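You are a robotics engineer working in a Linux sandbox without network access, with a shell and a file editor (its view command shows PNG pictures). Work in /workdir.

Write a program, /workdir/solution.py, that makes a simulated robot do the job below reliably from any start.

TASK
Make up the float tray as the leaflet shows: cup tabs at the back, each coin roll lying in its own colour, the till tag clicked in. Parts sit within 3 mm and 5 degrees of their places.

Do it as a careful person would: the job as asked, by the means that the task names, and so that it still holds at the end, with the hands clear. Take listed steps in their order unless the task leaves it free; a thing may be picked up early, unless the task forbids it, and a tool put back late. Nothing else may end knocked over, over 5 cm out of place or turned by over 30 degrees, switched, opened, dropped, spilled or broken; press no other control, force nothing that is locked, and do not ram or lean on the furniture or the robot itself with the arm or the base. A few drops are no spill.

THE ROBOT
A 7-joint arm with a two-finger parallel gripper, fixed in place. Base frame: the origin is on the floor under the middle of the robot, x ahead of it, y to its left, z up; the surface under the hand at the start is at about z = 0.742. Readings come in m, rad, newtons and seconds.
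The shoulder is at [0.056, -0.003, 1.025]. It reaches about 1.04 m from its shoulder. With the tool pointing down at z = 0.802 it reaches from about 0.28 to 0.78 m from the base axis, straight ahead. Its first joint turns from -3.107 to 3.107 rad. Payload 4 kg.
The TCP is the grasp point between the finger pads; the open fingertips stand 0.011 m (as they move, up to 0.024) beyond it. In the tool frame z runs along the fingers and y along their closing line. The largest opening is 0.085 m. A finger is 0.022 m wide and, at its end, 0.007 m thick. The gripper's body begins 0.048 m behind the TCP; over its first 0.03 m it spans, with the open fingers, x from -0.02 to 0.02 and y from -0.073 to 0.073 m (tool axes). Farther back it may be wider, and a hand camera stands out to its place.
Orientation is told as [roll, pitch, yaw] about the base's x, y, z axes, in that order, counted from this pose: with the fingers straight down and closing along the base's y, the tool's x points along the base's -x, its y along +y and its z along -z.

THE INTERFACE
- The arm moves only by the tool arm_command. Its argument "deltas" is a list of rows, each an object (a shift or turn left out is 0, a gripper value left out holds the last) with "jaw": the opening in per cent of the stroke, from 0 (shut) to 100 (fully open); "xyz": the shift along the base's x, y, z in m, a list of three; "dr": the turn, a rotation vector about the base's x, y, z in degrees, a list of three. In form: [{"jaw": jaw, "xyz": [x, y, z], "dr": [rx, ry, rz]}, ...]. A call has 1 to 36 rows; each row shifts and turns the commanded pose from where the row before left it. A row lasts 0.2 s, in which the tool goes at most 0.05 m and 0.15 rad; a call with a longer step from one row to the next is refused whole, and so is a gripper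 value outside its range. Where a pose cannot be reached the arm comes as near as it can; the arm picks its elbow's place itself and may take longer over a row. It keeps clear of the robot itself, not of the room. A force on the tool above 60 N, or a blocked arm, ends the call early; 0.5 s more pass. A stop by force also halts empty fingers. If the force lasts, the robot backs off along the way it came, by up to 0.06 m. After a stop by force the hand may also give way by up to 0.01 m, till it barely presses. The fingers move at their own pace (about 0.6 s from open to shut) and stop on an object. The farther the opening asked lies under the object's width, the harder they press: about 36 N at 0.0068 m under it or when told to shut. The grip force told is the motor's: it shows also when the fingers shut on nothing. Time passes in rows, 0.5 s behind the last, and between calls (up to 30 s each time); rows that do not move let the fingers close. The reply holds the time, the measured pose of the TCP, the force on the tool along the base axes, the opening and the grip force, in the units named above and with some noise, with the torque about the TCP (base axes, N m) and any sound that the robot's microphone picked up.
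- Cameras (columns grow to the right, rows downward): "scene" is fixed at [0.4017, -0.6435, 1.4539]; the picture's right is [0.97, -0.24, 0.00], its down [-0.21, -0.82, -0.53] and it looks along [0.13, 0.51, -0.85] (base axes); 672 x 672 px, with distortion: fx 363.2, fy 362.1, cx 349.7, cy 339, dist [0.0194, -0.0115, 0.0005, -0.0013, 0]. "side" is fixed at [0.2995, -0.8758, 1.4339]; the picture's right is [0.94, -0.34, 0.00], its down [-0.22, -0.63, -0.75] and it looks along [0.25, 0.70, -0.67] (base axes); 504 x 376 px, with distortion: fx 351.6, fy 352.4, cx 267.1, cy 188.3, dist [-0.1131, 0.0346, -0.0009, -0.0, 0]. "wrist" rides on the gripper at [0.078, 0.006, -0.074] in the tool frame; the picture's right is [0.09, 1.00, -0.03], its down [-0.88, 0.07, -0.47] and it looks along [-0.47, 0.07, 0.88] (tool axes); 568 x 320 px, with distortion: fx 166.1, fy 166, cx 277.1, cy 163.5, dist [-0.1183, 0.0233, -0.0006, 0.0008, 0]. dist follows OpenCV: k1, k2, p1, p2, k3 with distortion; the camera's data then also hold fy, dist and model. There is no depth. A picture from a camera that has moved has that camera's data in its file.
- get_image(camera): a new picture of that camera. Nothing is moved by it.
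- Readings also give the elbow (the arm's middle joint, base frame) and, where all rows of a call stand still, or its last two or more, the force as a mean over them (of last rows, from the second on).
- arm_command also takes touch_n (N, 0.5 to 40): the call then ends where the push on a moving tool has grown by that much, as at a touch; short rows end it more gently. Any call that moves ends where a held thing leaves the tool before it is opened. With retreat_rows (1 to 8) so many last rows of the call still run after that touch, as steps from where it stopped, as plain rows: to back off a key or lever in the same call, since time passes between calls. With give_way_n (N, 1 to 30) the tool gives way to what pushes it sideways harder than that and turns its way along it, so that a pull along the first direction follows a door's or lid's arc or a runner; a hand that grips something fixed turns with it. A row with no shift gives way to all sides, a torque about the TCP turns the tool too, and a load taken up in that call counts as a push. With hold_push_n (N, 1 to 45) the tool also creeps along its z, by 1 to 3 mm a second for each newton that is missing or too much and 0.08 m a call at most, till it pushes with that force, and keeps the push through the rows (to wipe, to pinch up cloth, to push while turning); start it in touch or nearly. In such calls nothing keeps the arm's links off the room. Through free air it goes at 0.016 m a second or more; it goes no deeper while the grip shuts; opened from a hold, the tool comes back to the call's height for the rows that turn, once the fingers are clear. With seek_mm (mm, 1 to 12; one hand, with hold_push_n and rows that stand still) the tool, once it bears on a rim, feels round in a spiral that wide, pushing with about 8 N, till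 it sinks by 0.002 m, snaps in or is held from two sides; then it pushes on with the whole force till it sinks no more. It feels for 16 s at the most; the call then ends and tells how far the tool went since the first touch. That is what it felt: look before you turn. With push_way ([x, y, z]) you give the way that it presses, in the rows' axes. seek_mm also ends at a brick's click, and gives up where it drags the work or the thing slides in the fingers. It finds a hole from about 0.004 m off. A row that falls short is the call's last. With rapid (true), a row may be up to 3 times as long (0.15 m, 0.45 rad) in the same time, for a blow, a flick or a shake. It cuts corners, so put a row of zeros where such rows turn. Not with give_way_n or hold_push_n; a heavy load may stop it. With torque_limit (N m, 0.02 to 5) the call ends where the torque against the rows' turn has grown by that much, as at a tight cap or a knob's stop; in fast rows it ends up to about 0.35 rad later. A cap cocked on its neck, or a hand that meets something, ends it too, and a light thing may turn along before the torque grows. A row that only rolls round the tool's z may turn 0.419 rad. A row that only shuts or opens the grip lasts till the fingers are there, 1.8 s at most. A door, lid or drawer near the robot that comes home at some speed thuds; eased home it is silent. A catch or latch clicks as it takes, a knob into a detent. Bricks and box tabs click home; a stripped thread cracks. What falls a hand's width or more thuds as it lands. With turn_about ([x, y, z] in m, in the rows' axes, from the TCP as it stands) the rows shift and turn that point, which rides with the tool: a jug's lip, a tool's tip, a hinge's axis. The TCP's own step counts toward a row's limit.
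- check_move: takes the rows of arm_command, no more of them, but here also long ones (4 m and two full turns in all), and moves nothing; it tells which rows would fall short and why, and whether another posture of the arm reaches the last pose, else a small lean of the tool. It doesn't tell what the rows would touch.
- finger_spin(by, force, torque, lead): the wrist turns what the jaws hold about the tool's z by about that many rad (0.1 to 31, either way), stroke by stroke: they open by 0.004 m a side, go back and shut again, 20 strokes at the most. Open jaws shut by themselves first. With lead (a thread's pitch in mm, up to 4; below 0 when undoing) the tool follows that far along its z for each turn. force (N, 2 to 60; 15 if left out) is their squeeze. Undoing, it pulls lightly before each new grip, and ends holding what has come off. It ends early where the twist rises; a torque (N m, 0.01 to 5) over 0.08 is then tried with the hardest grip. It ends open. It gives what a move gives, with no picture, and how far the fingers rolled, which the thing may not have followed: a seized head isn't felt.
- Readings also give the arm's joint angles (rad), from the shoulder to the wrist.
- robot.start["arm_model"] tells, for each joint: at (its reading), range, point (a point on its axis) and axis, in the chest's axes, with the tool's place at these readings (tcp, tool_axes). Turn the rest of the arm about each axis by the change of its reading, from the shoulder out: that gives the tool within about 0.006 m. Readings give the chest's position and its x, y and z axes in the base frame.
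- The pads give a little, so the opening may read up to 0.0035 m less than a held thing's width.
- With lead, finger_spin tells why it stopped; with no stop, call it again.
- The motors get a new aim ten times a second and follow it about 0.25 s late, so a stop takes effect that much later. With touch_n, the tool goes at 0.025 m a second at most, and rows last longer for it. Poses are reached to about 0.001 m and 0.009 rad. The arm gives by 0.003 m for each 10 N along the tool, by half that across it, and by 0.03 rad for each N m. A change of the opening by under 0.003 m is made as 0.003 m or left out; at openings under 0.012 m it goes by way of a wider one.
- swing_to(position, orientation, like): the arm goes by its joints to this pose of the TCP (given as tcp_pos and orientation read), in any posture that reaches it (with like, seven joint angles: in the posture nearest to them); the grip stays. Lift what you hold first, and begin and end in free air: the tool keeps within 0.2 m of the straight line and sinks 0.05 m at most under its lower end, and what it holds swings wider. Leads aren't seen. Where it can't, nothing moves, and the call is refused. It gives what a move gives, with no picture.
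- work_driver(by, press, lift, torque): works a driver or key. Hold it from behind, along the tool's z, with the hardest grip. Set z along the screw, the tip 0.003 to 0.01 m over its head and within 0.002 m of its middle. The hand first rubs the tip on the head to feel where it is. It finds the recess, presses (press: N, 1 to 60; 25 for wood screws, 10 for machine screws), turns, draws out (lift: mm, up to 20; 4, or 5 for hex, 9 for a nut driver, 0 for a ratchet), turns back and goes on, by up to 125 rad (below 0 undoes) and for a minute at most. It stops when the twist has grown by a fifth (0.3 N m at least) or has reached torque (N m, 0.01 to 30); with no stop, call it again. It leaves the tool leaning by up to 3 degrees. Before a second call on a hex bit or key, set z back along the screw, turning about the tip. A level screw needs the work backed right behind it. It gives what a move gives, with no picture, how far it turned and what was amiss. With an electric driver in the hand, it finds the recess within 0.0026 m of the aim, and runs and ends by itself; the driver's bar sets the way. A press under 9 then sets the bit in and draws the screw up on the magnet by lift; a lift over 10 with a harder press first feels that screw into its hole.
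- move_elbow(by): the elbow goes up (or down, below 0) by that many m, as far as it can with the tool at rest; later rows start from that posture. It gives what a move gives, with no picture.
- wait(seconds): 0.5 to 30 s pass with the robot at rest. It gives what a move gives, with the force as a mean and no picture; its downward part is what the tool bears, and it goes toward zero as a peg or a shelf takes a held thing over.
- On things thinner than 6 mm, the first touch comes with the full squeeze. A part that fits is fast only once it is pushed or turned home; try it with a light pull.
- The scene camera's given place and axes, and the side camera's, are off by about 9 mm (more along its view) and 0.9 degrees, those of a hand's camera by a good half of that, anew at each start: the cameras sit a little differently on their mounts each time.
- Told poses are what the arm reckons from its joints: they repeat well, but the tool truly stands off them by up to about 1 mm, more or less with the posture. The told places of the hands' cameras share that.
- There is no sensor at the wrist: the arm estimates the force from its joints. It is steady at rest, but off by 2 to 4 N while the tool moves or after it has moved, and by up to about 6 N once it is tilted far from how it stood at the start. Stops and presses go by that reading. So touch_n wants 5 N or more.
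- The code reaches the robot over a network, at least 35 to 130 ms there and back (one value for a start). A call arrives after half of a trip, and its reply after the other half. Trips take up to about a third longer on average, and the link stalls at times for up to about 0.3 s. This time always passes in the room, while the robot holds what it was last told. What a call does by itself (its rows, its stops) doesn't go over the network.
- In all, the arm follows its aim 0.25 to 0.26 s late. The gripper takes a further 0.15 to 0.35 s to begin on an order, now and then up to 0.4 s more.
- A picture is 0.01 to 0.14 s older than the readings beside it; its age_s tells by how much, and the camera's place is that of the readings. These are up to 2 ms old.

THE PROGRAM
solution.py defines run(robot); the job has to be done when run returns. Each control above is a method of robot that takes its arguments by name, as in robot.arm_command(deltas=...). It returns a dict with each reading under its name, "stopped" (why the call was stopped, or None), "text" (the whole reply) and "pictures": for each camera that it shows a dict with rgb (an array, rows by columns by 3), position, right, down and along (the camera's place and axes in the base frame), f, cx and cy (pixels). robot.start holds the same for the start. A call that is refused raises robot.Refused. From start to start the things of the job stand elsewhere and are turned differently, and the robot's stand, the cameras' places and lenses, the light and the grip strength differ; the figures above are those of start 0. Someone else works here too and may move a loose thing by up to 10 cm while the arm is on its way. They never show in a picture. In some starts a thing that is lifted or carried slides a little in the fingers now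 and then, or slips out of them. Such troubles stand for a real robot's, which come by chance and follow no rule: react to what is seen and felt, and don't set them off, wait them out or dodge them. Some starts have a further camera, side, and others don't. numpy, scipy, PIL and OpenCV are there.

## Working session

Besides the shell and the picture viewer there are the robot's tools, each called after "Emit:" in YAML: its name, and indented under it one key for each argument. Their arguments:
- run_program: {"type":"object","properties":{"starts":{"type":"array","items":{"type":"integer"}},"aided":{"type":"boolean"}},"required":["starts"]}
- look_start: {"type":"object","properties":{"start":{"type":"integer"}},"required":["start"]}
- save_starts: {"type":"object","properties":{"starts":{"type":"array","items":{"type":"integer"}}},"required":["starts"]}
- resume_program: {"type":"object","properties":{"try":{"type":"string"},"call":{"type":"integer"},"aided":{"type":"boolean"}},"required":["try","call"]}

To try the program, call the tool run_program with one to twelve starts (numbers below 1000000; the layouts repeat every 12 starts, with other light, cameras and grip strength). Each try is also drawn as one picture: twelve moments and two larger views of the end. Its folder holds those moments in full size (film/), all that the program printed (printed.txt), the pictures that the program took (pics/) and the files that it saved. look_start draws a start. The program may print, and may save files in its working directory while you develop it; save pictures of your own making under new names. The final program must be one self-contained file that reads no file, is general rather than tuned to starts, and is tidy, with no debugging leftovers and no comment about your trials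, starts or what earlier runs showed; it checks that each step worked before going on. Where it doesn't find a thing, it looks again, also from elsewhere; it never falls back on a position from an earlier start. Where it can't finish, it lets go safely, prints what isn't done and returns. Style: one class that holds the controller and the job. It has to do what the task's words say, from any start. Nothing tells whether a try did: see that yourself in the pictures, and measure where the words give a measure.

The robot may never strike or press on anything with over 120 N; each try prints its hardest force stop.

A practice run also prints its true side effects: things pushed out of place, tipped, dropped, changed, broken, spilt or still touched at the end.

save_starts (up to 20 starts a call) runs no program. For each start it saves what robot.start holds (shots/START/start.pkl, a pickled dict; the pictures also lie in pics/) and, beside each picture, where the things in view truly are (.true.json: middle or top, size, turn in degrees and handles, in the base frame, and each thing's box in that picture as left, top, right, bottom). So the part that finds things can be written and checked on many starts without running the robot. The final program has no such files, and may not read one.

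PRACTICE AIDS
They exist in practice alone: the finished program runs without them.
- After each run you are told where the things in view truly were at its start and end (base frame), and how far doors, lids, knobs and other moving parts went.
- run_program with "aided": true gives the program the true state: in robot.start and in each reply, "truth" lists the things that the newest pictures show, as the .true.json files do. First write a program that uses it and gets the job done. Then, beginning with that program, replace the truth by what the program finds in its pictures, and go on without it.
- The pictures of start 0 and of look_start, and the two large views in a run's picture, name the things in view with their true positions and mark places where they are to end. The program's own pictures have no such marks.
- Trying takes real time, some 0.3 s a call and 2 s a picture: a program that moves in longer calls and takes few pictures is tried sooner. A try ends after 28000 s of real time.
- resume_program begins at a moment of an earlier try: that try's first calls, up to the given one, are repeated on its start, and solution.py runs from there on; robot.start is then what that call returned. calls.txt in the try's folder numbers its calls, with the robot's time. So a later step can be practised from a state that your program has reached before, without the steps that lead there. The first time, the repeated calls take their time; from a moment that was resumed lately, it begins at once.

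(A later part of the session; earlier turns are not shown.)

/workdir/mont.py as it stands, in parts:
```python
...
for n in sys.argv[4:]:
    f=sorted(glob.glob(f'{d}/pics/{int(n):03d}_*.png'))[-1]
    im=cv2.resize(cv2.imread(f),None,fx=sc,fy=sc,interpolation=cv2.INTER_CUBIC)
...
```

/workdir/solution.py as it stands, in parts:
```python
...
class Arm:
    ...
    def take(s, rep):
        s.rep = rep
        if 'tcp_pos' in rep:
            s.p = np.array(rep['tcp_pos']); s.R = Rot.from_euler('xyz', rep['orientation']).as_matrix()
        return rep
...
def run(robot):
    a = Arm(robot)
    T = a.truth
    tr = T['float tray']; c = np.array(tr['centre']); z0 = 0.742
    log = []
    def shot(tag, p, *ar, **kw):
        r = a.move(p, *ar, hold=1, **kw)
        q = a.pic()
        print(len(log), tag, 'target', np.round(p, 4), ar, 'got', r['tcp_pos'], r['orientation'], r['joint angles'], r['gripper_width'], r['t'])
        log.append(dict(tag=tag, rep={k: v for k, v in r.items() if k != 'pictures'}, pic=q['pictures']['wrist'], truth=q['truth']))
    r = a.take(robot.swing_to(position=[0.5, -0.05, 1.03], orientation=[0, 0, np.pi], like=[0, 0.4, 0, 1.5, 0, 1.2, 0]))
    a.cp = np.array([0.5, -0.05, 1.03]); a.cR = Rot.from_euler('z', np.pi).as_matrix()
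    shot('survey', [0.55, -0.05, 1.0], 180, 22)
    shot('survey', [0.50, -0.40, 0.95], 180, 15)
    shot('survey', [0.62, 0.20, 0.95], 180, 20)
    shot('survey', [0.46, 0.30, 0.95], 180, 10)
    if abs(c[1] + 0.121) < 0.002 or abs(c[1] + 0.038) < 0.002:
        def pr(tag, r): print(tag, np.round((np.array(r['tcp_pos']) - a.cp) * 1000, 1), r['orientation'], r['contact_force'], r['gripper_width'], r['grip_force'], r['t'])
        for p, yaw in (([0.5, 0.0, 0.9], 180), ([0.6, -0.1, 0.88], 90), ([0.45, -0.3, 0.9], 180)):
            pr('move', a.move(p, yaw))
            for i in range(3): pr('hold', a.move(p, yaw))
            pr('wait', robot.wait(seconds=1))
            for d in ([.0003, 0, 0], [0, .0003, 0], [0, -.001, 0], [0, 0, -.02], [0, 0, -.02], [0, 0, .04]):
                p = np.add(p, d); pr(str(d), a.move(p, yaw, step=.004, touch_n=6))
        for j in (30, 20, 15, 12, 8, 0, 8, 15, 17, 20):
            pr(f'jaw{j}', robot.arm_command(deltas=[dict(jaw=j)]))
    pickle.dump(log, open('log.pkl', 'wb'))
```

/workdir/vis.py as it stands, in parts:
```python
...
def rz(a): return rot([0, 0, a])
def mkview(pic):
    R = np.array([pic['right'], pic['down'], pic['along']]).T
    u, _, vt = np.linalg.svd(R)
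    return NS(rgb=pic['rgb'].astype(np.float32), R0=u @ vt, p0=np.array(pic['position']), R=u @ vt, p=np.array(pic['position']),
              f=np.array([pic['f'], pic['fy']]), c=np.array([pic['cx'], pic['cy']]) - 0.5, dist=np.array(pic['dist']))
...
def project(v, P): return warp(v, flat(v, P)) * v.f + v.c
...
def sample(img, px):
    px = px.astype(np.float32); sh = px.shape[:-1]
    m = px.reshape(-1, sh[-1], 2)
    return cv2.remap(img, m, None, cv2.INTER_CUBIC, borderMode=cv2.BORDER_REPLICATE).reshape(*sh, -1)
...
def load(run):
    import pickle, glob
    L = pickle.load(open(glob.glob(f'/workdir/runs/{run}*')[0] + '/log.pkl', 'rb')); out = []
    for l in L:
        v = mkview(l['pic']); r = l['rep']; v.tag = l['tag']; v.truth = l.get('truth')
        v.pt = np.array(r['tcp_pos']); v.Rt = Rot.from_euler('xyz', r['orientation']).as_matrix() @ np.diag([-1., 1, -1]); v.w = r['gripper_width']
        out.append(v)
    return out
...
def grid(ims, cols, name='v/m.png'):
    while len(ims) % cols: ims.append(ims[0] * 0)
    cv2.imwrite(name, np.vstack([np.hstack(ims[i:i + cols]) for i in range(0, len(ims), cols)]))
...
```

```bash
cd /workdir; ls runs; cut -c1-120 runs/*start24/printed.txt | tail -43
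```

```text
002_start7
003_start0
004_start5
006_start24
006_start3
006_start53
move [-0.2 -0.3  0.1] [0.0, 0.0, 3.14] [0.4, 1.1, 0.5] 0.0851 0.2 20.8
hold [ 0.  -0.4  0.1] [0.0, 0.002, 3.14] [0.5, 0.4, 0.4] 0.0851 0.0 21.6
hold [ 0.  -0.4  0.2] [0.0, 0.002, 3.14] [0.3, 0.4, 0.4] 0.0851 0.1 22.3
hold [ 0.  -0.4  0.2] [0.0, 0.002, 3.14] [0.3, 0.3, 0.4] 0.0851 0.0 23.1
wait [ 0.  -0.4  0.2] [0.0, 0.002, 3.14] [0.5, 0.2, 0.0] 0.0851 0.0 24.6
[0.0003, 0, 0] [-0.3 -0.4  0.2] [0.0, 0.002, 3.14] [0.3, 0.5, 0.1] 0.0851 0.1 25.4
[0, 0.0003, 0] [-0.3 -0.7  0.2] [0.0, 0.002, 3.14] [0.3, 0.4, 0.3] 0.0851 0.1 26.1
[0, -0.001, 0] [-0.3  0.3  0.2] [0.0, 0.002, 3.14] [0.5, 0.0, 0.3] 0.0851 0.2 26.9
[0, 0, -0.02] [-0.3 -0.1  0.1] [0.0, 0.0, 3.14] [0.5, -0.3, 0.2] 0.0851 0.0 28.6
[0, 0, -0.02] [-0.4 -0.4 -0.4] [0.0, 0.0, 3.14] [0.6, 0.4, 2.1] 0.0851 0.1 30.4
[0, 0, 0.04] [-0.1  0.2  0. ] [0.0, 0.002, 3.14] [-0.5, -0.8, 0.1] 0.0851 0.0 33.2
move [ 0.8 -0.3 -0.5] [0.003, -0.003, 1.567] [1.7, -1.5, 0.6] 0.0851 0.1 36.1
hold [ 0.5 -0.2 -0.4] [0.002, -0.002, 1.571] [2.1, -1.7, 0.7] 0.0851 0.0 36.9
hold [ 0.5 -0.2 -0.3] [0.002, -0.002, 1.571] [2.2, -1.5, 0.6] 0.0851 0.0 37.6
hold [ 0.5 -0.2 -0.4] [0.002, -0.002, 1.571] [2.1, -1.4, 0.7] 0.0851 0.1 38.4
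wait [ 0.5 -0.2 -0.4] [0.002, -0.002, 1.571] [1.9, -1.6, 0.7] 0.0851 0.0 39.9
[0.0003, 0, 0] [ 0.2 -0.2 -0.4] [0.002, -0.002, 1.571] [2.1, -1.8, 0.6] 0.0851 0.0 40.7
[0, 0.0003, 0] [ 0.2 -0.5 -0.4] [0.002, -0.002, 1.571] [2.0, -1.6, 0.7] 0.0851 0.0 41.5
[0, -0.001, 0] [ 0.  -1.1 -0.5] [0.002, -0.002, 1.571] [2.2, -1.0, 0.4] 0.0851 0.1 42.2
[0, 0, -0.02] [-0.6 -0.8 -0.9] [0.003, -0.002, 1.571] [2.4, -0.5, 2.2] 0.0851 0.1 44.0
[0, 0, -0.02] [-0.7 -0.4 -0.8] [0.003, -0.003, 1.571] [1.4, -0.5, 1.2] 0.0851 0.1 45.7
[0, 0, 0.04] [ 0.1  0.1 -0.4] [0.002, -0.002, 1.571] [1.6, 0.1, -2.2] 0.0851 0.1 48.5
move [ 0.3 -0.4 -0.2] [0.001, 0.003, -3.137] [3.0, 0.1, -0.7] 0.0851 0.0 51.4
hold [ 0.2 -0.3 -0.1] [0.004, 0.002, -3.138] [2.7, 0.6, -0.6] 0.0851 0.1 52.2
hold [ 0.2 -0.3 -0.1] [0.004, 0.002, -3.138] [2.6, 0.3, -0.5] 0.0851 0.2 53.0
hold [ 0.2 -0.3 -0.1] [0.004, 0.002, -3.138] [2.5, 0.7, -0.7] 0.0851 0.1 53.7
wait [ 0.2 -0.3 -0.1] [0.004, 0.002, -3.138] [2.5, 0.4, -0.7] 0.0851 0.0 55.2
[0.0003, 0, 0] [-0.1 -0.3 -0.1] [0.004, 0.002, -3.138] [2.6, 0.4, -0.6] 0.0851 0.0 56.0
[0, 0.0003, 0] [-0.1 -0.6 -0.1] [0.004, 0.002, -3.138] [2.4, 0.5, -0.6] 0.0851 0.0 56.8
[0, -0.001, 0] [-0.1  0.4 -0.1] [0.004, 0.002, -3.138] [2.6, 0.3, -0.6] 0.0851 0.1 57.5
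[0, 0, -0.02] [ 0.3 -0.1 -0.3] [0.004, 0.0, -3.138] [2.1, -1.1, 1.9] 0.0851 0.0 59.3
[0, 0, -0.02] [-0.  -0.1 -0.6] [0.002, 0.0, -3.138] [1.2, 0.4, 1.2] 0.0851 0.1 61.0
[0, 0, 0.04] [ 0.6 -0.4  0.2] [0.004, 0.002, -3.138] [1.3, -0.3, -0.7] 0.0851 0.0 63.8
jaw30 [ 0.6 -0.5  0.1] [0.004, 0.002, -3.138] [1.3, -0.3, -0.8] 0.026 0.0 65.1
jaw20 [ 0.7 -0.5  0.1] [0.004, 0.002, -3.138] [1.3, -0.4, -0.6] 0.0168 0.0 66.3
jaw15 [ 0.6 -0.5  0.1] [0.004, 0.002, -3.138] [1.3, -0.6, -0.7] 0.0129 0.0 67.3
jaw12 [ 0.6 -0.4  0.1] [0.004, 0.002, -3.138] [1.0, -0.3, -0.4] 0.0095 0.0 68.5
jaw8 [ 0.6 -0.5  0.1] [0.004, 0.002, -3.138] [1.1, -0.2, -0.6] 0.0056 0.0 70.0
jaw0 [ 0.6 -0.4  0.1] [0.004, 0.002, -3.138] [1.3, -0.5, -0.7] 0.0 53.2 71.2
jaw8 [ 0.6 -0.5  0.1] [0.004, 0.002, -3.138] [1.4, -0.4, -0.7] 0.0059 0.0 72.7
jaw15 [ 0.6 -0.4  0.1] [0.004, 0.002, -3.138] [1.3, -0.2, -0.5] 0.0129 0.1 73.8
jaw17 [ 0.7 -0.4  0.1] [0.004, 0.002, -3.138] [1.4, -0.5, -0.7] 0.0129 0.1 74.6
jaw20 [ 0.6 -0.4  0.1] [0.004, 0.002, -3.138] [1.5, -0.4, -0.7] 0.0168 0.1 75.7
```

```bash
cd /workdir
python3 - <<'EOF'
from vis import *
import json,pickle,glob
grid([v.rgb[...,::-1].astype(np.uint8) for r in('006_start24','006_start3','006_start53') for v in load(r)[:3]],3)
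H={}
for i in list(range(25))+[29,36,41,48,53,60,65]:
    s=pickle.load(open(f'shots/{i}/start.pkl','rb'))
    T={}
    for f in glob.glob(f'shots/{i}/pics/*.true.json'):
        for t in json.load(open(f))['things']: T[t['name']]=t
    z0=T['float tray']['foot_top_z'][0]
    a,b=T['ten pound note bundle'],T['five pound note bundle']
    T['gift bundle']=dict(a,centre=(np.array(a['centre'])+b['centre'])/2)
    for cam in ('wrist','scene','side'):
        v=mkview(s['pictures'][cam])
        def col(P):
            u=project(v,P);ok=(u>0).all(1)&(u<v.rgb.shape[1::-1]).all(1)
            return sample(v.rgb,u[ok][None])[0] if ok.sum()>5 else None
        g=np.random.default_rng(0)
        t=col(g.uniform([.3,-.5,z0],[.7,.5,z0],(2000,3))); t=t[t.sum(1)>np.median(t.sum(1))*.8]; t=np.median(t,0)
        H.setdefault('table',[]).append([t[0]/t[1]*100,t[2]/t[1],t[1]])
        for n,o in T.items():
            if 'tray' in n: continue
            c=np.array(o['centre'])
            if 'bundle' in n: P=c+(g.uniform([-.06,-.007,.03],[.06,.007,.034],(300,3)))@rz(np.radians(o['yaw'])).T
            else: P=c+g.uniform(-1,1,(300,3))*(.015 if 'cup' in n else .009)-[0,0,.008*('cup' in n)]
            C=col(P)
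            if C is None: continue
            h=cv2.cvtColor((C/t).astype(np.float32)[None],cv2.COLOR_RGB2HSV)[0]
            h=h[h[:,1]>=np.percentile(h[:,1],60)]; h[:,0]=(h[:,0]+60)%360-60
            m=np.median(h,0)
            if m[1]>.25 and m[2]>.3: H.setdefault(n,[]).append(m)
np.set_printoptions(suppress=True,precision=2)
for n,h in H.items(): print(n.ljust(26),len(h),*np.percentile(h,[2,10,50,90,98],axis=0).T)
EOF
```

```text
table                      96 [ 83.67  89.38  96.75 104.49 106.13] [0.81 0.84 0.92 0.98 1.  ] [112.65 121.3  143.22 176.57 195.4 ]
two pound coin cup         95 [267.41 269.55 272.64 275.78 277.77] [0.48 0.5  0.55 0.6  0.63] [0.43 0.49 0.61 0.77 0.82]
one pound coin cup         96 [-6.13 -4.36  0.37  6.29  8.7 ] [0.64 0.68 0.75 0.8  0.84] [0.53 0.59 0.71 0.88 1.  ]
fifty pence coin cup       95 [35.85 37.44 40.94 43.31 44.34] [0.67 0.74 0.82 0.92 0.94] [0.62 0.72 0.86 1.04 1.25]
twenty pence coin cup      92 [ 76.21 124.64 131.83 141.32 159.41] [0.38 0.42 0.49 0.57 0.62] [0.35 0.39 0.49 0.65 0.72]
ten pence coin cup         96 [218.97 220.11 222.82 225.49 227.53] [0.59 0.64 0.71 0.77 0.8 ] [0.51 0.55 0.7  0.89 1.05]
two pence coin cup         93 [12.45 14.22 19.48 23.47 25.35] [0.67 0.7  0.82 0.92 0.97] [0.72 0.79 0.95 1.13 1.34]
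ten pound note bundle      90 [ 0.82 12.52 17.61 22.26 24.71] [0.3  0.37 0.46 0.52 0.58] [0.6  0.76 0.93 1.07 1.21]
twenty pound note bundle   76 [  8.47 263.56 269.82 273.78 277.63] [0.27 0.31 0.37 0.42 0.45] [0.62 0.74 1.01 1.24 1.33]
gift bundle                87 [-34.1  -29.18 -23.7  -16.84   5.38] [0.27 0.31 0.37 0.41 0.42] [0.58 0.98 1.27 1.49 1.57]
two pound coin roll        88 [ -9.01 170.34 273.63 280.39 285.61] [0.26 0.28 0.35 0.43 0.47] [0.48 0.56 0.84 1.02 1.1 ]
one pound coin roll        87 [-10.4   -7.23  -1.06   8.02  14.33] [0.37 0.43 0.51 0.58 0.63] [0.57 0.67 0.9  1.11 1.29]
fifty pence coin roll      88 [31.27 33.75 38.04 41.83 91.22] [0.32 0.49 0.64 0.72 0.77] [0.56 0.66 0.97 1.3  1.43]
twenty pence coin roll     59 [ 11.95  17.6   78.75 130.66 139.83] [0.25 0.26 0.3  0.48 0.63] [0.38 0.47 0.67 0.81 0.92]
ten pence coin roll        88 [ 17.83  39.18 226.67 237.38 269.65] [0.28 0.33 0.46 0.57 0.64] [0.43 0.6  0.88 1.09 1.26]
two pence coin roll        87 [ 9.82 11.9  15.93 20.23 23.07] [0.43 0.51 0.6  0.66 0.78] [0.55 0.67 1.11 1.35 1.4 ]
five pound note bundle     78 [ 17.65 177.3  184.77 194.49 269.25] [0.26 0.28 0.36 0.4  0.45] [0.56 0.65 0.95 1.11 1.2 ]
```

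View /workdir/v/m.png

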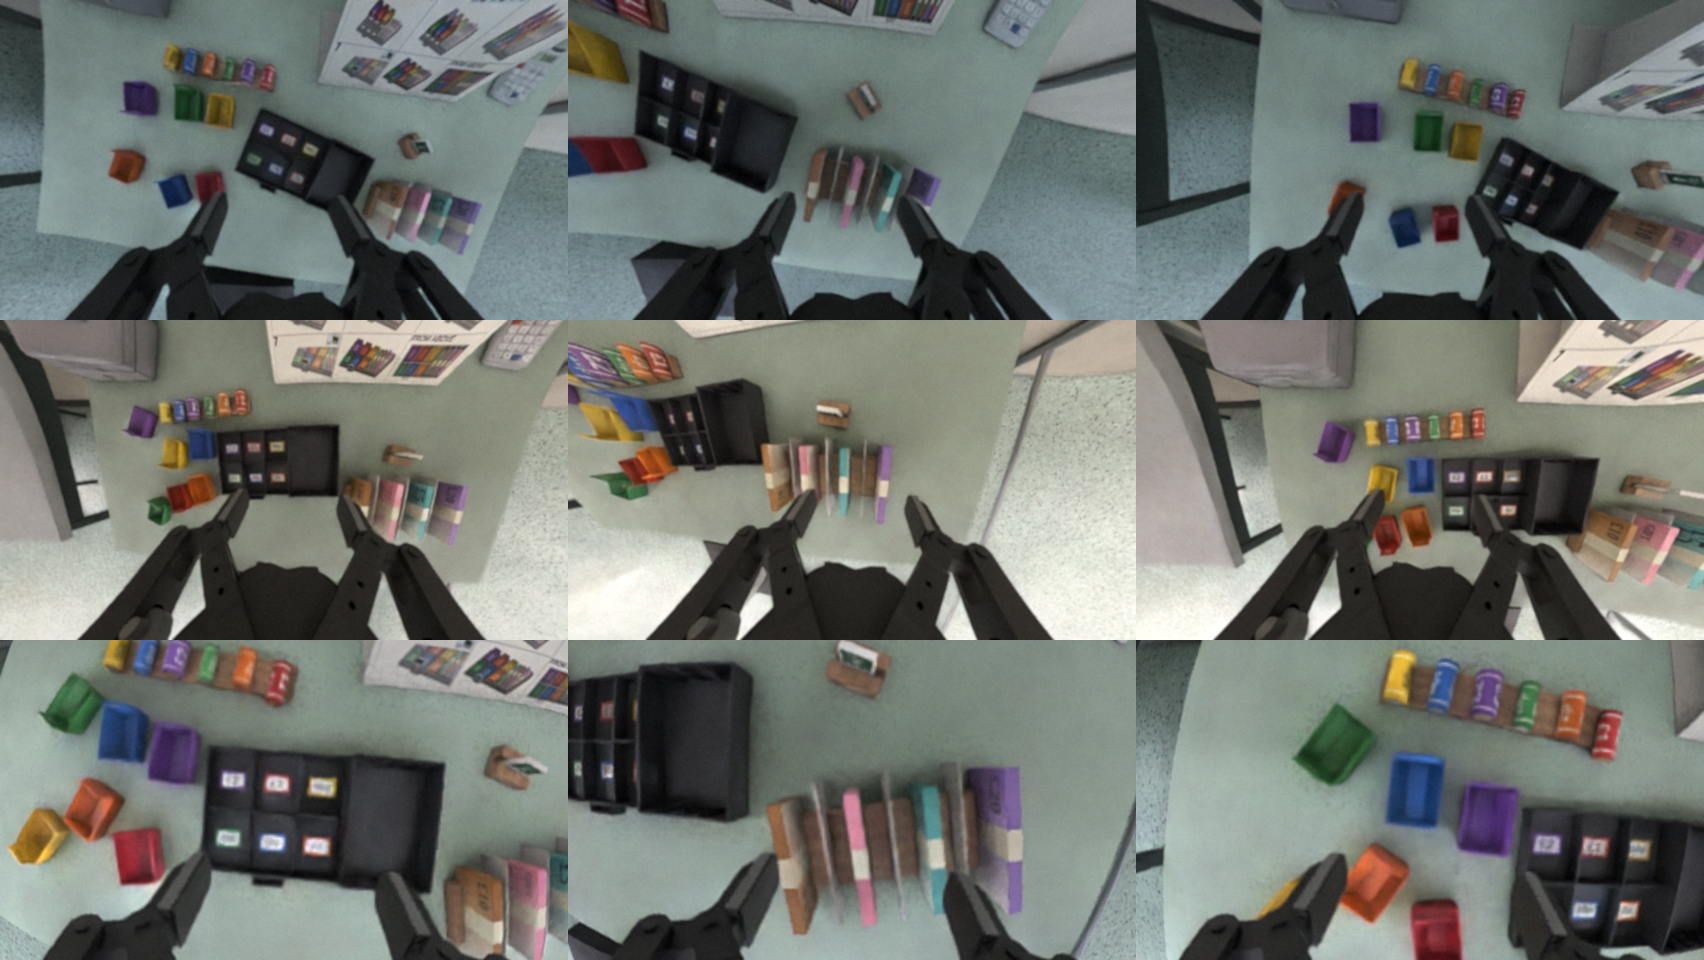

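```bash
cd /workdir && cat > main.py <<'EOF'
"""Makes up the float tray in the leaflet's order: dividers, note bundles, cups, coin rolls, till tag.

Things are found by colour in the hand camera's pictures and then placed exactly by fitting their outlines.
Poses are 4x4 matrices. Shapes are given in nominal millimetres; the kit's true scale is measured on the tray.
The tray's x runs to its back, its y to its left; a cup's x runs to its tab, the tag's x away from its label.
"""
from types import SimpleNamespace as Record

import cv2
import numpy as np
from scipy.spatial.transform import Rotation

MM = 0.001
TABLE_ABOUT = 0.742
TABLE_TINT = np.array([0.93, 1.0, 0.92], np.float32)
FINGERTIP = 0.024
SHOULDER = np.array([0.06, 0.0, 1.025])
HAND_LENGTH = 0.31
WRIST_REACH = 0.715
DOWN = np.diag([-1.0, 1.0, -1.0, 1.0])
WORK_AREA = (0.24, 0.92, -0.78, 0.66)
SURVEY = [(0.60, -0.05, 0.36), (0.55, -0.42, 0.33), (0.68, 0.22, 0.32), (0.50, 0.32, 0.32)]

# lowest hue, highest hue, least saturation
COLOURS = {
    "purple": (248, 295, 0.25), "red": (-13, 12, 0.35), "yellow": (34, 62, 0.42),
    "green": (95, 160, 0.25), "blue": (203, 245, 0.30), "orange": (12, 34, 0.50),
    "teal": (158, 203, 0.20), "brown": (10, 38, 0.30), "violet": (245, 295, 0.20),
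    "pink": (-45, -5, 0.17), "wood": (2, 42, 0.17),
}


# ---------------------------------------------------------------- geometry

def shift(x=0.0, y=0.0, z=0.0):
    pose = np.eye(4)
    pose[:3, 3] = x, y, z
    return pose


def turn(x=0.0, y=0.0, z=0.0):
    pose = np.eye(4)
    pose[:3, :3] = cv2.Rodrigues(np.array([x, y, z], float))[0]
    return pose


def nudge(six):
    return shift(*six[:3]) @ turn(*six[3:6])


def zoom(factor):
    return np.diag([factor, factor, factor, 1.0])


def inverse(pose):
    return np.linalg.inv(pose)


def apply(pose, points):
    return np.asarray(points) @ pose[:3, :3].T + pose[:3, 3]


def rotvec(pose):
    return Rotation.from_matrix(pose[:3, :3]).as_rotvec()


def heading(pose):
    return np.arctan2(pose[1, 0], pose[0, 0])


def bearing(pose):
    return np.arctan2(pose[1, 3] - SHOULDER[1], pose[0, 3] - SHOULDER[0])


def at_height(pose, z):
    return shift(z=z - pose[2, 3]) @ pose


def split_tool(pose):
    """A tool pose as x, y, z, two tilts and a yaw that is unwound to lie in the last joint's range."""
    axis = np.cross([0, 0, -1], pose[:3, 2])
    tilt = axis * np.arccos(np.clip(-pose[2, 2], -1, 1)) / max(np.linalg.norm(axis), 1e-9)
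    yaw = heading(turn(*-tilt) @ pose @ DOWN)
    return np.array([*pose[:3, 3], *tilt[:2], bearing(pose) + (yaw - bearing(pose)) % (2 * np.pi)])


def join_tool(six):
    return shift(*six[:3]) @ turn(*six[3:5]) @ turn(z=six[5]) @ DOWN


def wrist_twist(pose):
    """How far the last joint stands from the middle of its range at this tool pose."""
    return abs(split_tool(pose)[5] - bearing(pose) - np.pi)


def within_reach(pose):
    return np.linalg.norm(apply(pose, [0, 0, -HAND_LENGTH]) - SHOULDER) < WRIST_REACH


def box(x0, x1, y0, y1, z0, z1):
    return np.array([[x, y, z] for x in (x0, x1) for y in (y0, y1) for z in (z0, z1)], float)


def slab(length, width, z0, z1):
    return box(-length / 2, length / 2, -width / 2, width / 2, z0, z1)


def rounded(length, width, z, radius=4.5):
    angle = np.radians([0, 30, 60, 90])
    corner = np.stack([length / 2 + radius * (np.cos(angle) - 1), width / 2 + radius * (np.sin(angle) - 1),
                       np.full(4, z)], 1)
    return np.concatenate([corner * [i, j, 1] for i in (-1, 1) for j in (-1, 1)])


def cylinder(length, diameter):
    angle = np.linspace(0, 2 * np.pi, 32, endpoint=False)
    return np.array([[x, diameter / 2 * np.cos(a), diameter / 2 * (1 + np.sin(a))]
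                     for x in (-length / 2, length / 2) for a in angle])


def crosses(origin, directions, corners):
    """Which rays pass through the upright box round these corners."""
    with np.errstate(divide="ignore", invalid="ignore"):
        a, b = (corners.min(0) - origin) / directions, (corners.max(0) - origin) / directions
    return np.maximum(np.minimum(a, b).max(-1), 0) < np.maximum(a, b).min(-1)


# ---------------------------------------------------------------- the kit

TRAY = [box(-83.5, 83.5, -34.4, 151.5, 0, 24), box(-83.5, 83.5, -151.5, -34.4, 0, 45),
        box(-98.5, -83.5, 35.3, 78.7, 0, 21.5)]
TRAY_FLOOR = 4.8
CELLS = {"purple": (41, 119), "red": (41, 57), "yellow": (41, -5),
         "green": (-41, 119), "blue": (-41, 57), "orange": (-41, -5)}
LABELS = [slab(26, 38, 5, 5.01) + [x, y, 0] for x, y in CELLS.values()]
SLOTS = [-64, -93, -122]
# length, height, place in the tray
BUNDLES = {"teal": (125, 65, -49.9), "brown": (132, 69, -78.5), "violet": (139, 73, -107.5), "pink": (130, 68, -136.2)}
# length, diameter
ROLLS = {"purple": (50, 28.4), "red": (56, 23.4), "yellow": (53, 27.3),
         "green": (51, 21.4), "blue": (55, 24.5), "orange": (51, 25.9)}


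def kit():
    """The parts in the leaflet's order.

    solids: convex pieces; rests: heights of the foot in the stand and on the table; goal: place in the tray;
    pinch: where the fingertips go; across: whether they close along the part's x; thick: the width gripped.
    """
    def part(**fields):
        return Record(**{"across": False, "two_way": True, "done": False, **fields})

    parts = [part(kind="divider", name=f"divider {i + 1}", colour=None, solids=[slab(159, 3, 0, 46)],
                  rests=[8], goal=(0, y, TRAY_FLOOR), pinch=(0, 0, 35.5), thick=3)
             for i, y in enumerate(SLOTS)]
    parts += [part(kind="bundle", name=f"{colour} bundle", colour=colour, solids=[slab(length, 14, 0, height)],
                   rests=[8, 0], goal=(0, y, TRAY_FLOOR), pinch=(0, 0, height - 14.5), thick=14)
              for colour, (length, height, y) in BUNDLES.items()]
    cup = [np.concatenate([rounded(72.5, 51.5, 0), rounded(77, 57, 32)]), box(36, 38.5, -19, 19, 31, 50)]
    parts += [part(kind="cup", name=f"{colour} cup", colour=colour, solids=cup, rests=[0],
                   goal=(*cell, TRAY_FLOOR), pinch=(37.3, 0, 35), thick=2.5, across=True, two_way=False)
              for colour, cell in CELLS.items()]
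    parts += [part(kind="roll", name=f"{colour} roll", colour=colour, solids=[cylinder(length, diameter)],
                   rests=[8, 0], goal=(*CELLS[colour], TRAY_FLOOR + 2.5), pinch=(0, 0, diameter / 2 - 4),
                   thick=diameter)
              for colour, (length, diameter) in ROLLS.items()]
    parts.append(part(kind="tag", name="till tag", colour=None, solids=[slab(8, 36, 0, 48)], rests=[8],
                      goal=(-91.3, 57, 4), pinch=(0, 0, 37), thick=8, across=True, two_way=False))
    for each in parts:
        each.size = np.ptp(np.concatenate(each.solids), axis=0)
    return parts


# ---------------------------------------------------------------- pictures

def distort(lens, flat):
    k1, k2, p1, p2, k3 = lens.dist
    x, y = flat[..., 0], flat[..., 1]
    r2 = x * x + y * y
    k = 1 + r2 * (k1 + r2 * (k2 + r2 * k3))
    return np.stack([x * k + 2 * p1 * x * y + p2 * (r2 + 2 * x * x),
                     y * k + p1 * (r2 + 2 * y * y) + 2 * p2 * x * y], -1)


def flatten(points):
    return np.clip(points[..., :2] / np.maximum(points[..., 2:], 1e-3), -50, 50)


def project(lens, points):
    """Pixels of points that are given in the camera's frame."""
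    return distort(lens, flatten(points)) * lens.f + lens.centre


def make_lens(picture):
    rows, columns = picture["rgb"].shape[:2]
    lens = Record(f=np.array([picture["f"], picture.get("fy", picture["f"])]),
                  centre=np.array([picture["cx"], picture["cy"]]) - 0.5,
                  dist=np.array(picture.get("dist", np.zeros(5)), float))
    seen = (np.stack(np.meshgrid(np.arange(columns), np.arange(rows)), -1) - lens.centre) / lens.f
    flat = seen.copy()
    for _ in range(30):
        flat = np.clip(flat + 0.4 * (seen - distort(lens, flat)), -4, 4)
    lens.rays = np.concatenate([flat, np.ones_like(flat[..., :1])], -1).astype(np.float32)
    lens.sharp = np.zeros((rows, columns), bool)
    lens.sharp[3:-3, 3:-3] = np.linalg.norm(flat[3:-3, 3:-3], axis=-1) < 1.7
    return lens


def camera_pose(picture):
    pose = shift(*picture["position"])
    pose[:3, :3] = Rotation.from_matrix(np.array([picture["right"], picture["down"], picture["along"]]).T).as_matrix()
    return pose


def tool_pose(reply):
    pose = shift(*reply["tcp_pos"])
    pose[:3, :3] = Rotation.from_euler("xyz", reply["orientation"]).as_matrix()
    return pose @ DOWN


def sample(image, pixels, mode=cv2.INTER_LINEAR):
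    grid = np.clip(pixels, -9, 9000).astype(np.float32)
    values = cv2.remap(np.asarray(image, np.float32), grid.reshape(len(grid), -1, 2), None, mode)
    return values.reshape(grid.shape[:-1])


def coloured(view, colour):
    low, high, saturation = COLOURS[colour]
    return ((view.hue - low) % 360 < high - low) & (view.sat > saturation) & (view.sat * view.val > 0.08)


def purity(view, colour):
    """How much of this colour each pixel has; it falls off steeply at the edge of such a thing."""
    off = np.radians(view.hue - np.mean(COLOURS[colour][:2]))
    return (view.sat * view.val * np.maximum(np.cos(off) - 1.2 * abs(np.sin(off)), -0.3)).astype(np.float32)


def dark(view):
    return (view.val < 0.5) & (view.sat * view.val < 0.12)


def bare(view):
    return (view.val > 0.5) & (view.sat < 0.22)


def outline(lens, solids, to_camera, step=2.5):
    """Points along the outline of a group of convex solids, their pixels and the outward normals there."""
    pieces, hulls = [], []
    for number, solid in enumerate(solids):
        seen = apply(to_camera, solid)
        ring = cv2.convexHull(flatten(seen).astype(np.float32), returnPoints=False)[:, 0]
        hulls.append(flatten(seen)[ring])
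        way = seen / np.linalg.norm(seen, axis=1, keepdims=True)
        for i, j in zip(ring, np.roll(ring, -1)):
            count = max(1, int(np.linalg.norm(way[i] - way[j]) * lens.f[0] / step))
            along = solid[j] - solid[i]
            pieces.append((solid[i] + (np.arange(count)[:, None] + 0.5) / count * along,
                           np.tile(along, (count, 1)), np.full(count, number)))
    points, along, owner = (np.concatenate(each) for each in zip(*pieces))
    flat = flatten(apply(to_camera, points))
    keep = np.ones(len(points), bool)
    for number, hull in enumerate(hulls):
        side = np.roll(hull, -1, 0) - hull
        side /= np.linalg.norm(side, axis=1, keepdims=True) + 1e-12
        arm = flat[:, None] - hull
        inside = (side[:, 0] * arm[..., 1] - side[:, 1] * arm[..., 0]).min(1) > -1 / lens.f[0]
        keep &= ~inside | (owner == number)
    pixels = project(lens, apply(to_camera, points))
    tangent = project(lens, apply(to_camera, points + 1e-3 * along)) - pixels
    tangent /= np.linalg.norm(tangent, axis=1, keepdims=True) + 1e-12
    return points[keep], pixels[keep], (tangent[:, ::-1] * [1, -1])[keep]


def find_edges(sight, to_camera, reach):
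    """Where the contrast falls most steeply within reach of each unhidden outline point."""
    view = sight.view
    points, pixels, normals = outline(view.lens, sight.solids, to_camera)
    shown = sample(view.clear, pixels) > 0.99 if len(pixels) else np.zeros(0, bool)
    points, pixels, normals = points[shown], pixels[shown], normals[shown]
    if not len(points):
        return points, pixels, normals, 0
    steps = np.arange(-reach - 1, reach + 1.01, 0.5)
    lines = pixels[:, None] + steps[:, None] * normals[:, None]
    aside = (normals[:, ::-1] * [-1, 1])[:, None]
    profile = sum(sample(sight.contrast, lines + k * aside, cv2.INTER_CUBIC) for k in (-1, 0, 1)) / 3
    fall = cv2.GaussianBlur(profile[:, :-2] - profile[:, 2:], (5, 1), 1.0)
    best = (fall[:, 1:-1] * np.exp(-0.4 * (steps[2:-2] / reach) ** 2)).argmax(1) + 1
    before, peak, after = (fall[np.arange(len(best)), best + k] for k in (-1, 0, 1))
    offset = steps[best + 1] + 0.25 * np.clip((before - after) / np.minimum(before - 2 * peak + after, -1e-9), -2, 2)
    found = pixels + offset[:, None] * normals
    good = (peak >= np.maximum(before, after)) & (peak > max(0.018, 0.25 * np.percentile(peak, 75)))
    good &= sample(view.clear, found) > 0.99
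    if sight.ground is not None:
        good &= sample(sight.ground, found + 3 * normals) > 0.5
    return points[good], found[good], normals[good], len(points)


def align(sights, spread, reaches):
    """Fits outlines to pictures.

    Each sight's place(x) maps its solids into its camera; spread is how far each x may be expected to go.
    Returns x, the share of the unhidden outline that lies on an edge, and the number of such points.
    """
    spread = np.array(spread, float)
    count = len(spread)
    state = np.zeros(count + len(sights))
    hits = shown = 0
    for reach in reaches:
        edges = [find_edges(sight, sight.place(state[:count] * spread), reach) for sight in sights]
        shown = sum(edge[3] for edge in edges)

        def misses(x):
            return np.concatenate([((project(sight.view.lens, apply(sight.place(x * spread), points)) - found)
                                    * normals).sum(1) for sight, (points, found, normals, _) in zip(sights, edges)])

        miss = misses(state[:count])
        if len(miss) < 6:
            return state[:count] * spread, 0.0, 0
        slopes = np.array([(misses(state[:count] + 1e-3 * unit) - miss) * 1e3 for unit in np.eye(count)]).T
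        # blur moves the edges of each sight in or out by a fraction of a pixel
        blur = 0.25 * np.repeat(np.eye(len(sights)), [len(edge[0]) for edge in edges], 0)
        miss, slopes = miss + blur @ state[count:], np.hstack([slopes, blur])
        step = np.zeros(len(state))
        for k in range(10):
            weight = 1 / (1 + ((miss + slopes @ step) / max(0.5, reach / (1 + k))) ** 2)
            step = -np.linalg.solve(slopes.T @ (slopes * weight[:, None]) + np.eye(len(state)),
                                    slopes.T @ (weight * miss) + state)
        state += step
        hits = int((abs(miss + slopes @ step) < 1.0).sum())
    return state[:count] * spread, hits / max(shown, 1), hits


def from_above(view, image, z, area, cell):
    """The image as it would lie on the level z, with zeros where it is hidden."""
    x, y = np.meshgrid(np.arange(area[0], area[1], cell), np.arange(area[2], area[3], cell), indexing="ij")
    points = apply(inverse(view.camera), np.stack([x, y, np.full_like(x, z)], -1))
    return sample(image * view.clear, project(view.lens, points))


def match(layers, area, cell, angles):
    """The best place and heading for a pattern.

    Each layer is a map and its patches (x0, x1, y0, y1, weight); a patch counts by the map's mean over it.
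    """
    half = int(max(np.hypot(max(-p[0], p[1]), max(-p[2], p[3])) for _, patches in layers for p in patches) / cell) + 1
    x, y = np.mgrid[-half:half + 1, -half:half + 1] * cell
    best = (-np.inf, None)
    for angle in angles:
        u, v = x * np.cos(angle) + y * np.sin(angle), y * np.cos(angle) - x * np.sin(angle)
        score = 0
        for chart, patches in layers:
            kernel = 0
            for x0, x1, y0, y1, weight in patches:
                cover = np.clip(np.minimum(np.minimum(u - x0, x1 - u), np.minimum(v - y0, y1 - v)) / cell + 0.5, 0, 1)
                kernel = kernel + weight * cover / cover.sum()
            score = score + cv2.filter2D(chart, -1, kernel.astype(np.float32), borderType=cv2.BORDER_CONSTANT)
        i, j = np.unravel_index(score.argmax(), score.shape)
        if score[i, j] > best[0]:
            best = (float(score[i, j]), shift(area[0] + i * cell, area[2] + j * cell) @ turn(z=angle))
    return best


def island(length, width, gap, rim):
    """Patches for a rectangle that stands out from what is round it."""
    a, b = length / 2, width / 2
    return [(-a, a, -b, b, 1.0), (a + gap, a + gap + rim, -b, b, -0.2), (-a - gap - rim, -a - gap, -b, b, -0.2),
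            (-a, a, b + gap, b + gap + rim, -0.2), (-a, a, -b - gap - rim, -b - gap, -0.2)]


def around(pose, radius):
    return pose[0, 3] - radius, pose[0, 3] + radius, pose[1, 3] - radius, pose[1, 3] + radius


class FloatTrayJob:
    """The controller and the job."""

    def __init__(self, robot):
        self.robot = robot
        self.reply = robot.start
        self.tool = tool_pose(robot.start)
        self.aim = self.tool.copy()
        picture = robot.start["pictures"]["wrist"]
        self.lens = make_lens(picture)
        self.told_mount = inverse(self.tool) @ camera_pose(picture)
        self.mount_error = np.eye(4)
        self.hand_masks = {}
        self.table = TABLE_ABOUT
        self.table_colour = None
        self.unit = MM
        self.tray = None
        self.overview = []
        self.parts = kit()
        self.rack_places = []
        self.clicked = False

    # ------------------------------------------------------------ moving

    def note(self, reply):
        self.reply, self.tool = reply, tool_pose(reply)
        self.clicked |= "click" in reply["text"].lower()
        off = inverse(self.aim) @ self.tool
        if reply["stopped"] or np.linalg.norm(off[:3, 3]) > 0.004 or np.linalg.norm(rotvec(off)) > 0.03:
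            self.aim = self.tool.copy()
            return False
        return True

    def go(self, goal, step=0.045, opening=None, **guards):
        """Moves the tool in a straight line; tells whether it arrived."""
        start, end = split_tool(self.aim), split_tool(goal)
        span = end - start
        count = max(np.linalg.norm(span[:3]) / step, (np.linalg.norm(span[3:5]) + abs(span[5])) / 0.14)
        paces = np.ones(max(1, int(np.ceil(count))))
        if step > 0.02:
            paces = np.concatenate([[0.4], paces, [0.4, 0.1, 0.0]])
        poses = [self.aim] + [join_tool(start + span * share) for share in np.cumsum(paces) / paces.sum()]
        rows = [{"xyz": (b[:3, 3] - a[:3, 3]).tolist(), "dr": np.degrees(rotvec(b @ inverse(a))).tolist()}
                for a, b in zip(poses, poses[1:])]
        if opening is not None:
            rows[0]["jaw"] = float(np.clip(opening / 0.085 * 100, 0, 100))
        for first in range(0, len(rows), 36):
            self.aim = poses[min(first + 36, len(rows))]
            if not self.note(self.robot.arm_command(deltas=rows[first:first + 36], **guards)):
                return False
        return True

    def settle(self, goal):
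        """Goes to a nearby pose in free air and takes up what the arm has strayed from its aim."""
        arrived = self.go(goal, step=0.025)
        off = inverse(goal) @ self.tool
        if arrived and (np.linalg.norm(off[:3, 3]) > 0.0009 or np.linalg.norm(rotvec(off)) > 0.008):
            self.aim = self.tool.copy()
            arrived = self.go(goal, step=0.025)
        return arrived

    def travel(self, goal, clearance=0.14, opening=None):
        """Rises to a free height, crosses, and comes down on the goal."""
        level = self.table + clearance
        if np.linalg.norm(split_tool(goal) - split_tool(self.aim)) < 0.04:
            return self.go(goal, opening=opening)
        if self.aim[2, 3] < level - 0.005 and not self.go(at_height(self.aim, level)):
            return False
        if not self.go(at_height(goal, max(level, goal[2, 3])), opening=opening):
            return False
        return goal[2, 3] >= level or self.go(goal)

    def jaws(self, opening):
        self.note(self.robot.arm_command(deltas=[{"jaw": float(np.clip(opening / 0.085 * 100, 0, 100))}]))

    def take_posture(self):
        """Brings the elbow up and the camera to the far side, where the wrist can turn either way."""
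        position = [0.48, 0.0, self.table + 0.28]
        self.aim = join_tool([*position, 0, 0, np.pi])
        try:
            self.note(self.robot.swing_to(position=position, orientation=[0, 0, np.pi],
                                          like=[0, 0.3, 0, 1.6, 0, 1.25, 0]))
        except self.robot.Refused:
            goal, self.aim = self.aim, self.tool.copy()
            self.go(goal)

    # ------------------------------------------------------------ looking

    def hand_mask(self):
        half = round(self.reply["gripper_width"] / 2, 3)
        if half not in self.hand_masks:
            tip = np.sqrt(0.0575 ** 2 - (half - 0.0057) ** 2) - 0.033
            finger = box(-0.013, 0.013, half - 0.002, half + 0.014, tip - 0.05, tip + 0.002)
            body = box(-0.022, 0.022, -0.078, 0.078, -0.2, tip - 0.06)
            knuckle = box(-0.021, 0.021, half - 0.004, half + 0.037, tip - 0.07, tip - 0.04)
            mount = self.told_mount @ self.mount_error
            rays = self.lens.rays @ mount[:3, :3].T.astype(np.float32)
            self.hand_masks[half] = np.any([crosses(mount[:3, 3], rays, piece) for piece in (
                finger, finger * [1, -1, 1], knuckle, knuckle * [1, -1, 1], body)], 0)
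        return self.hand_masks[half]

    def look(self):
        """A picture from the hand, with its colours balanced on the table top."""
        picture = self.robot.get_image(camera="wrist")["pictures"]["wrist"]
        told = camera_pose(picture)
        view = Record(lens=self.lens, told=told, camera=told @ self.mount_error,
                      tool=told @ inverse(self.told_mount), clear=self.lens.sharp & ~self.hand_mask())
        rgb = picture["rgb"].astype(np.float32) + 0.5
        spots = np.stack([from_above(view, layer, self.table, (0.28, 0.74, -0.6, 0.5), 0.006).ravel()
                          for layer in (*cv2.split(rgb), np.ones(rgb.shape[:2]))], 1)
        spots = spots[spots[:, 3] > 0.999, :3]
        if self.table_colour is None:
            self.table_colour = np.median(spots[spots[:, 1] >= np.percentile(spots[:, 1], 40)], 0)
        ratio = spots / self.table_colour
        spots = spots[(np.ptp(ratio, axis=1) < 0.14 * ratio[:, 1]) & (ratio[:, 1] > 0.7)]
        colour = np.median(spots, 0) if len(spots) > 150 else self.table_colour
        view.rgb = (rgb / colour * TABLE_TINT).astype(np.float32)
        view.hue, view.sat, view.val = cv2.split(cv2.cvtColor(view.rgb, cv2.COLOR_RGB2HSV))
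        return view

    def look_down(self, x, y, height, yaw=0.0, lean=0.3):
        """Looks from this height over a spot, the camera standing out from the hand towards yaw."""
        for lean in np.arange(lean, 0.9, 0.05):
            pose = turn(z=yaw + np.pi) @ turn(y=lean) @ DOWN
            pose = shift(*([x, y, self.table + height] - (pose @ self.told_mount @ self.mount_error)[:3, 3])) @ pose
            if within_reach(pose):
                break
        self.travel(pose, opening=0.085)
        return self.look()

    def survey(self):
        self.overview = [self.look_down(x, y, height, lean=0.35) for x, y, height in SURVEY]

    def sight(self, view, solids, contrast, pose, ground=None, pivot=np.eye(4)):
        """Solids to be fitted in a view; the fit moves them about the pivot, which is given in their own frame."""
        before, after = inverse(view.camera) @ pose @ pivot, inverse(pivot) @ zoom(self.unit)
        return Record(view=view, solids=solids, contrast=contrast, ground=ground,
                      place=lambda x: before @ nudge(x) @ after)

    def silhouette(self, view, solids, pose):
        mask = np.zeros(view.val.shape, np.uint8)
        for solid in solids:
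            pixels = outline(view.lens, [solid], inverse(view.camera) @ pose @ zoom(self.unit))[1]
            cv2.fillPoly(mask, [np.round(np.clip(pixels, -3000, 3000)).astype(np.int32)], 1)
        return mask > 0

    def scan(self, view, layers, area, cell, angles):
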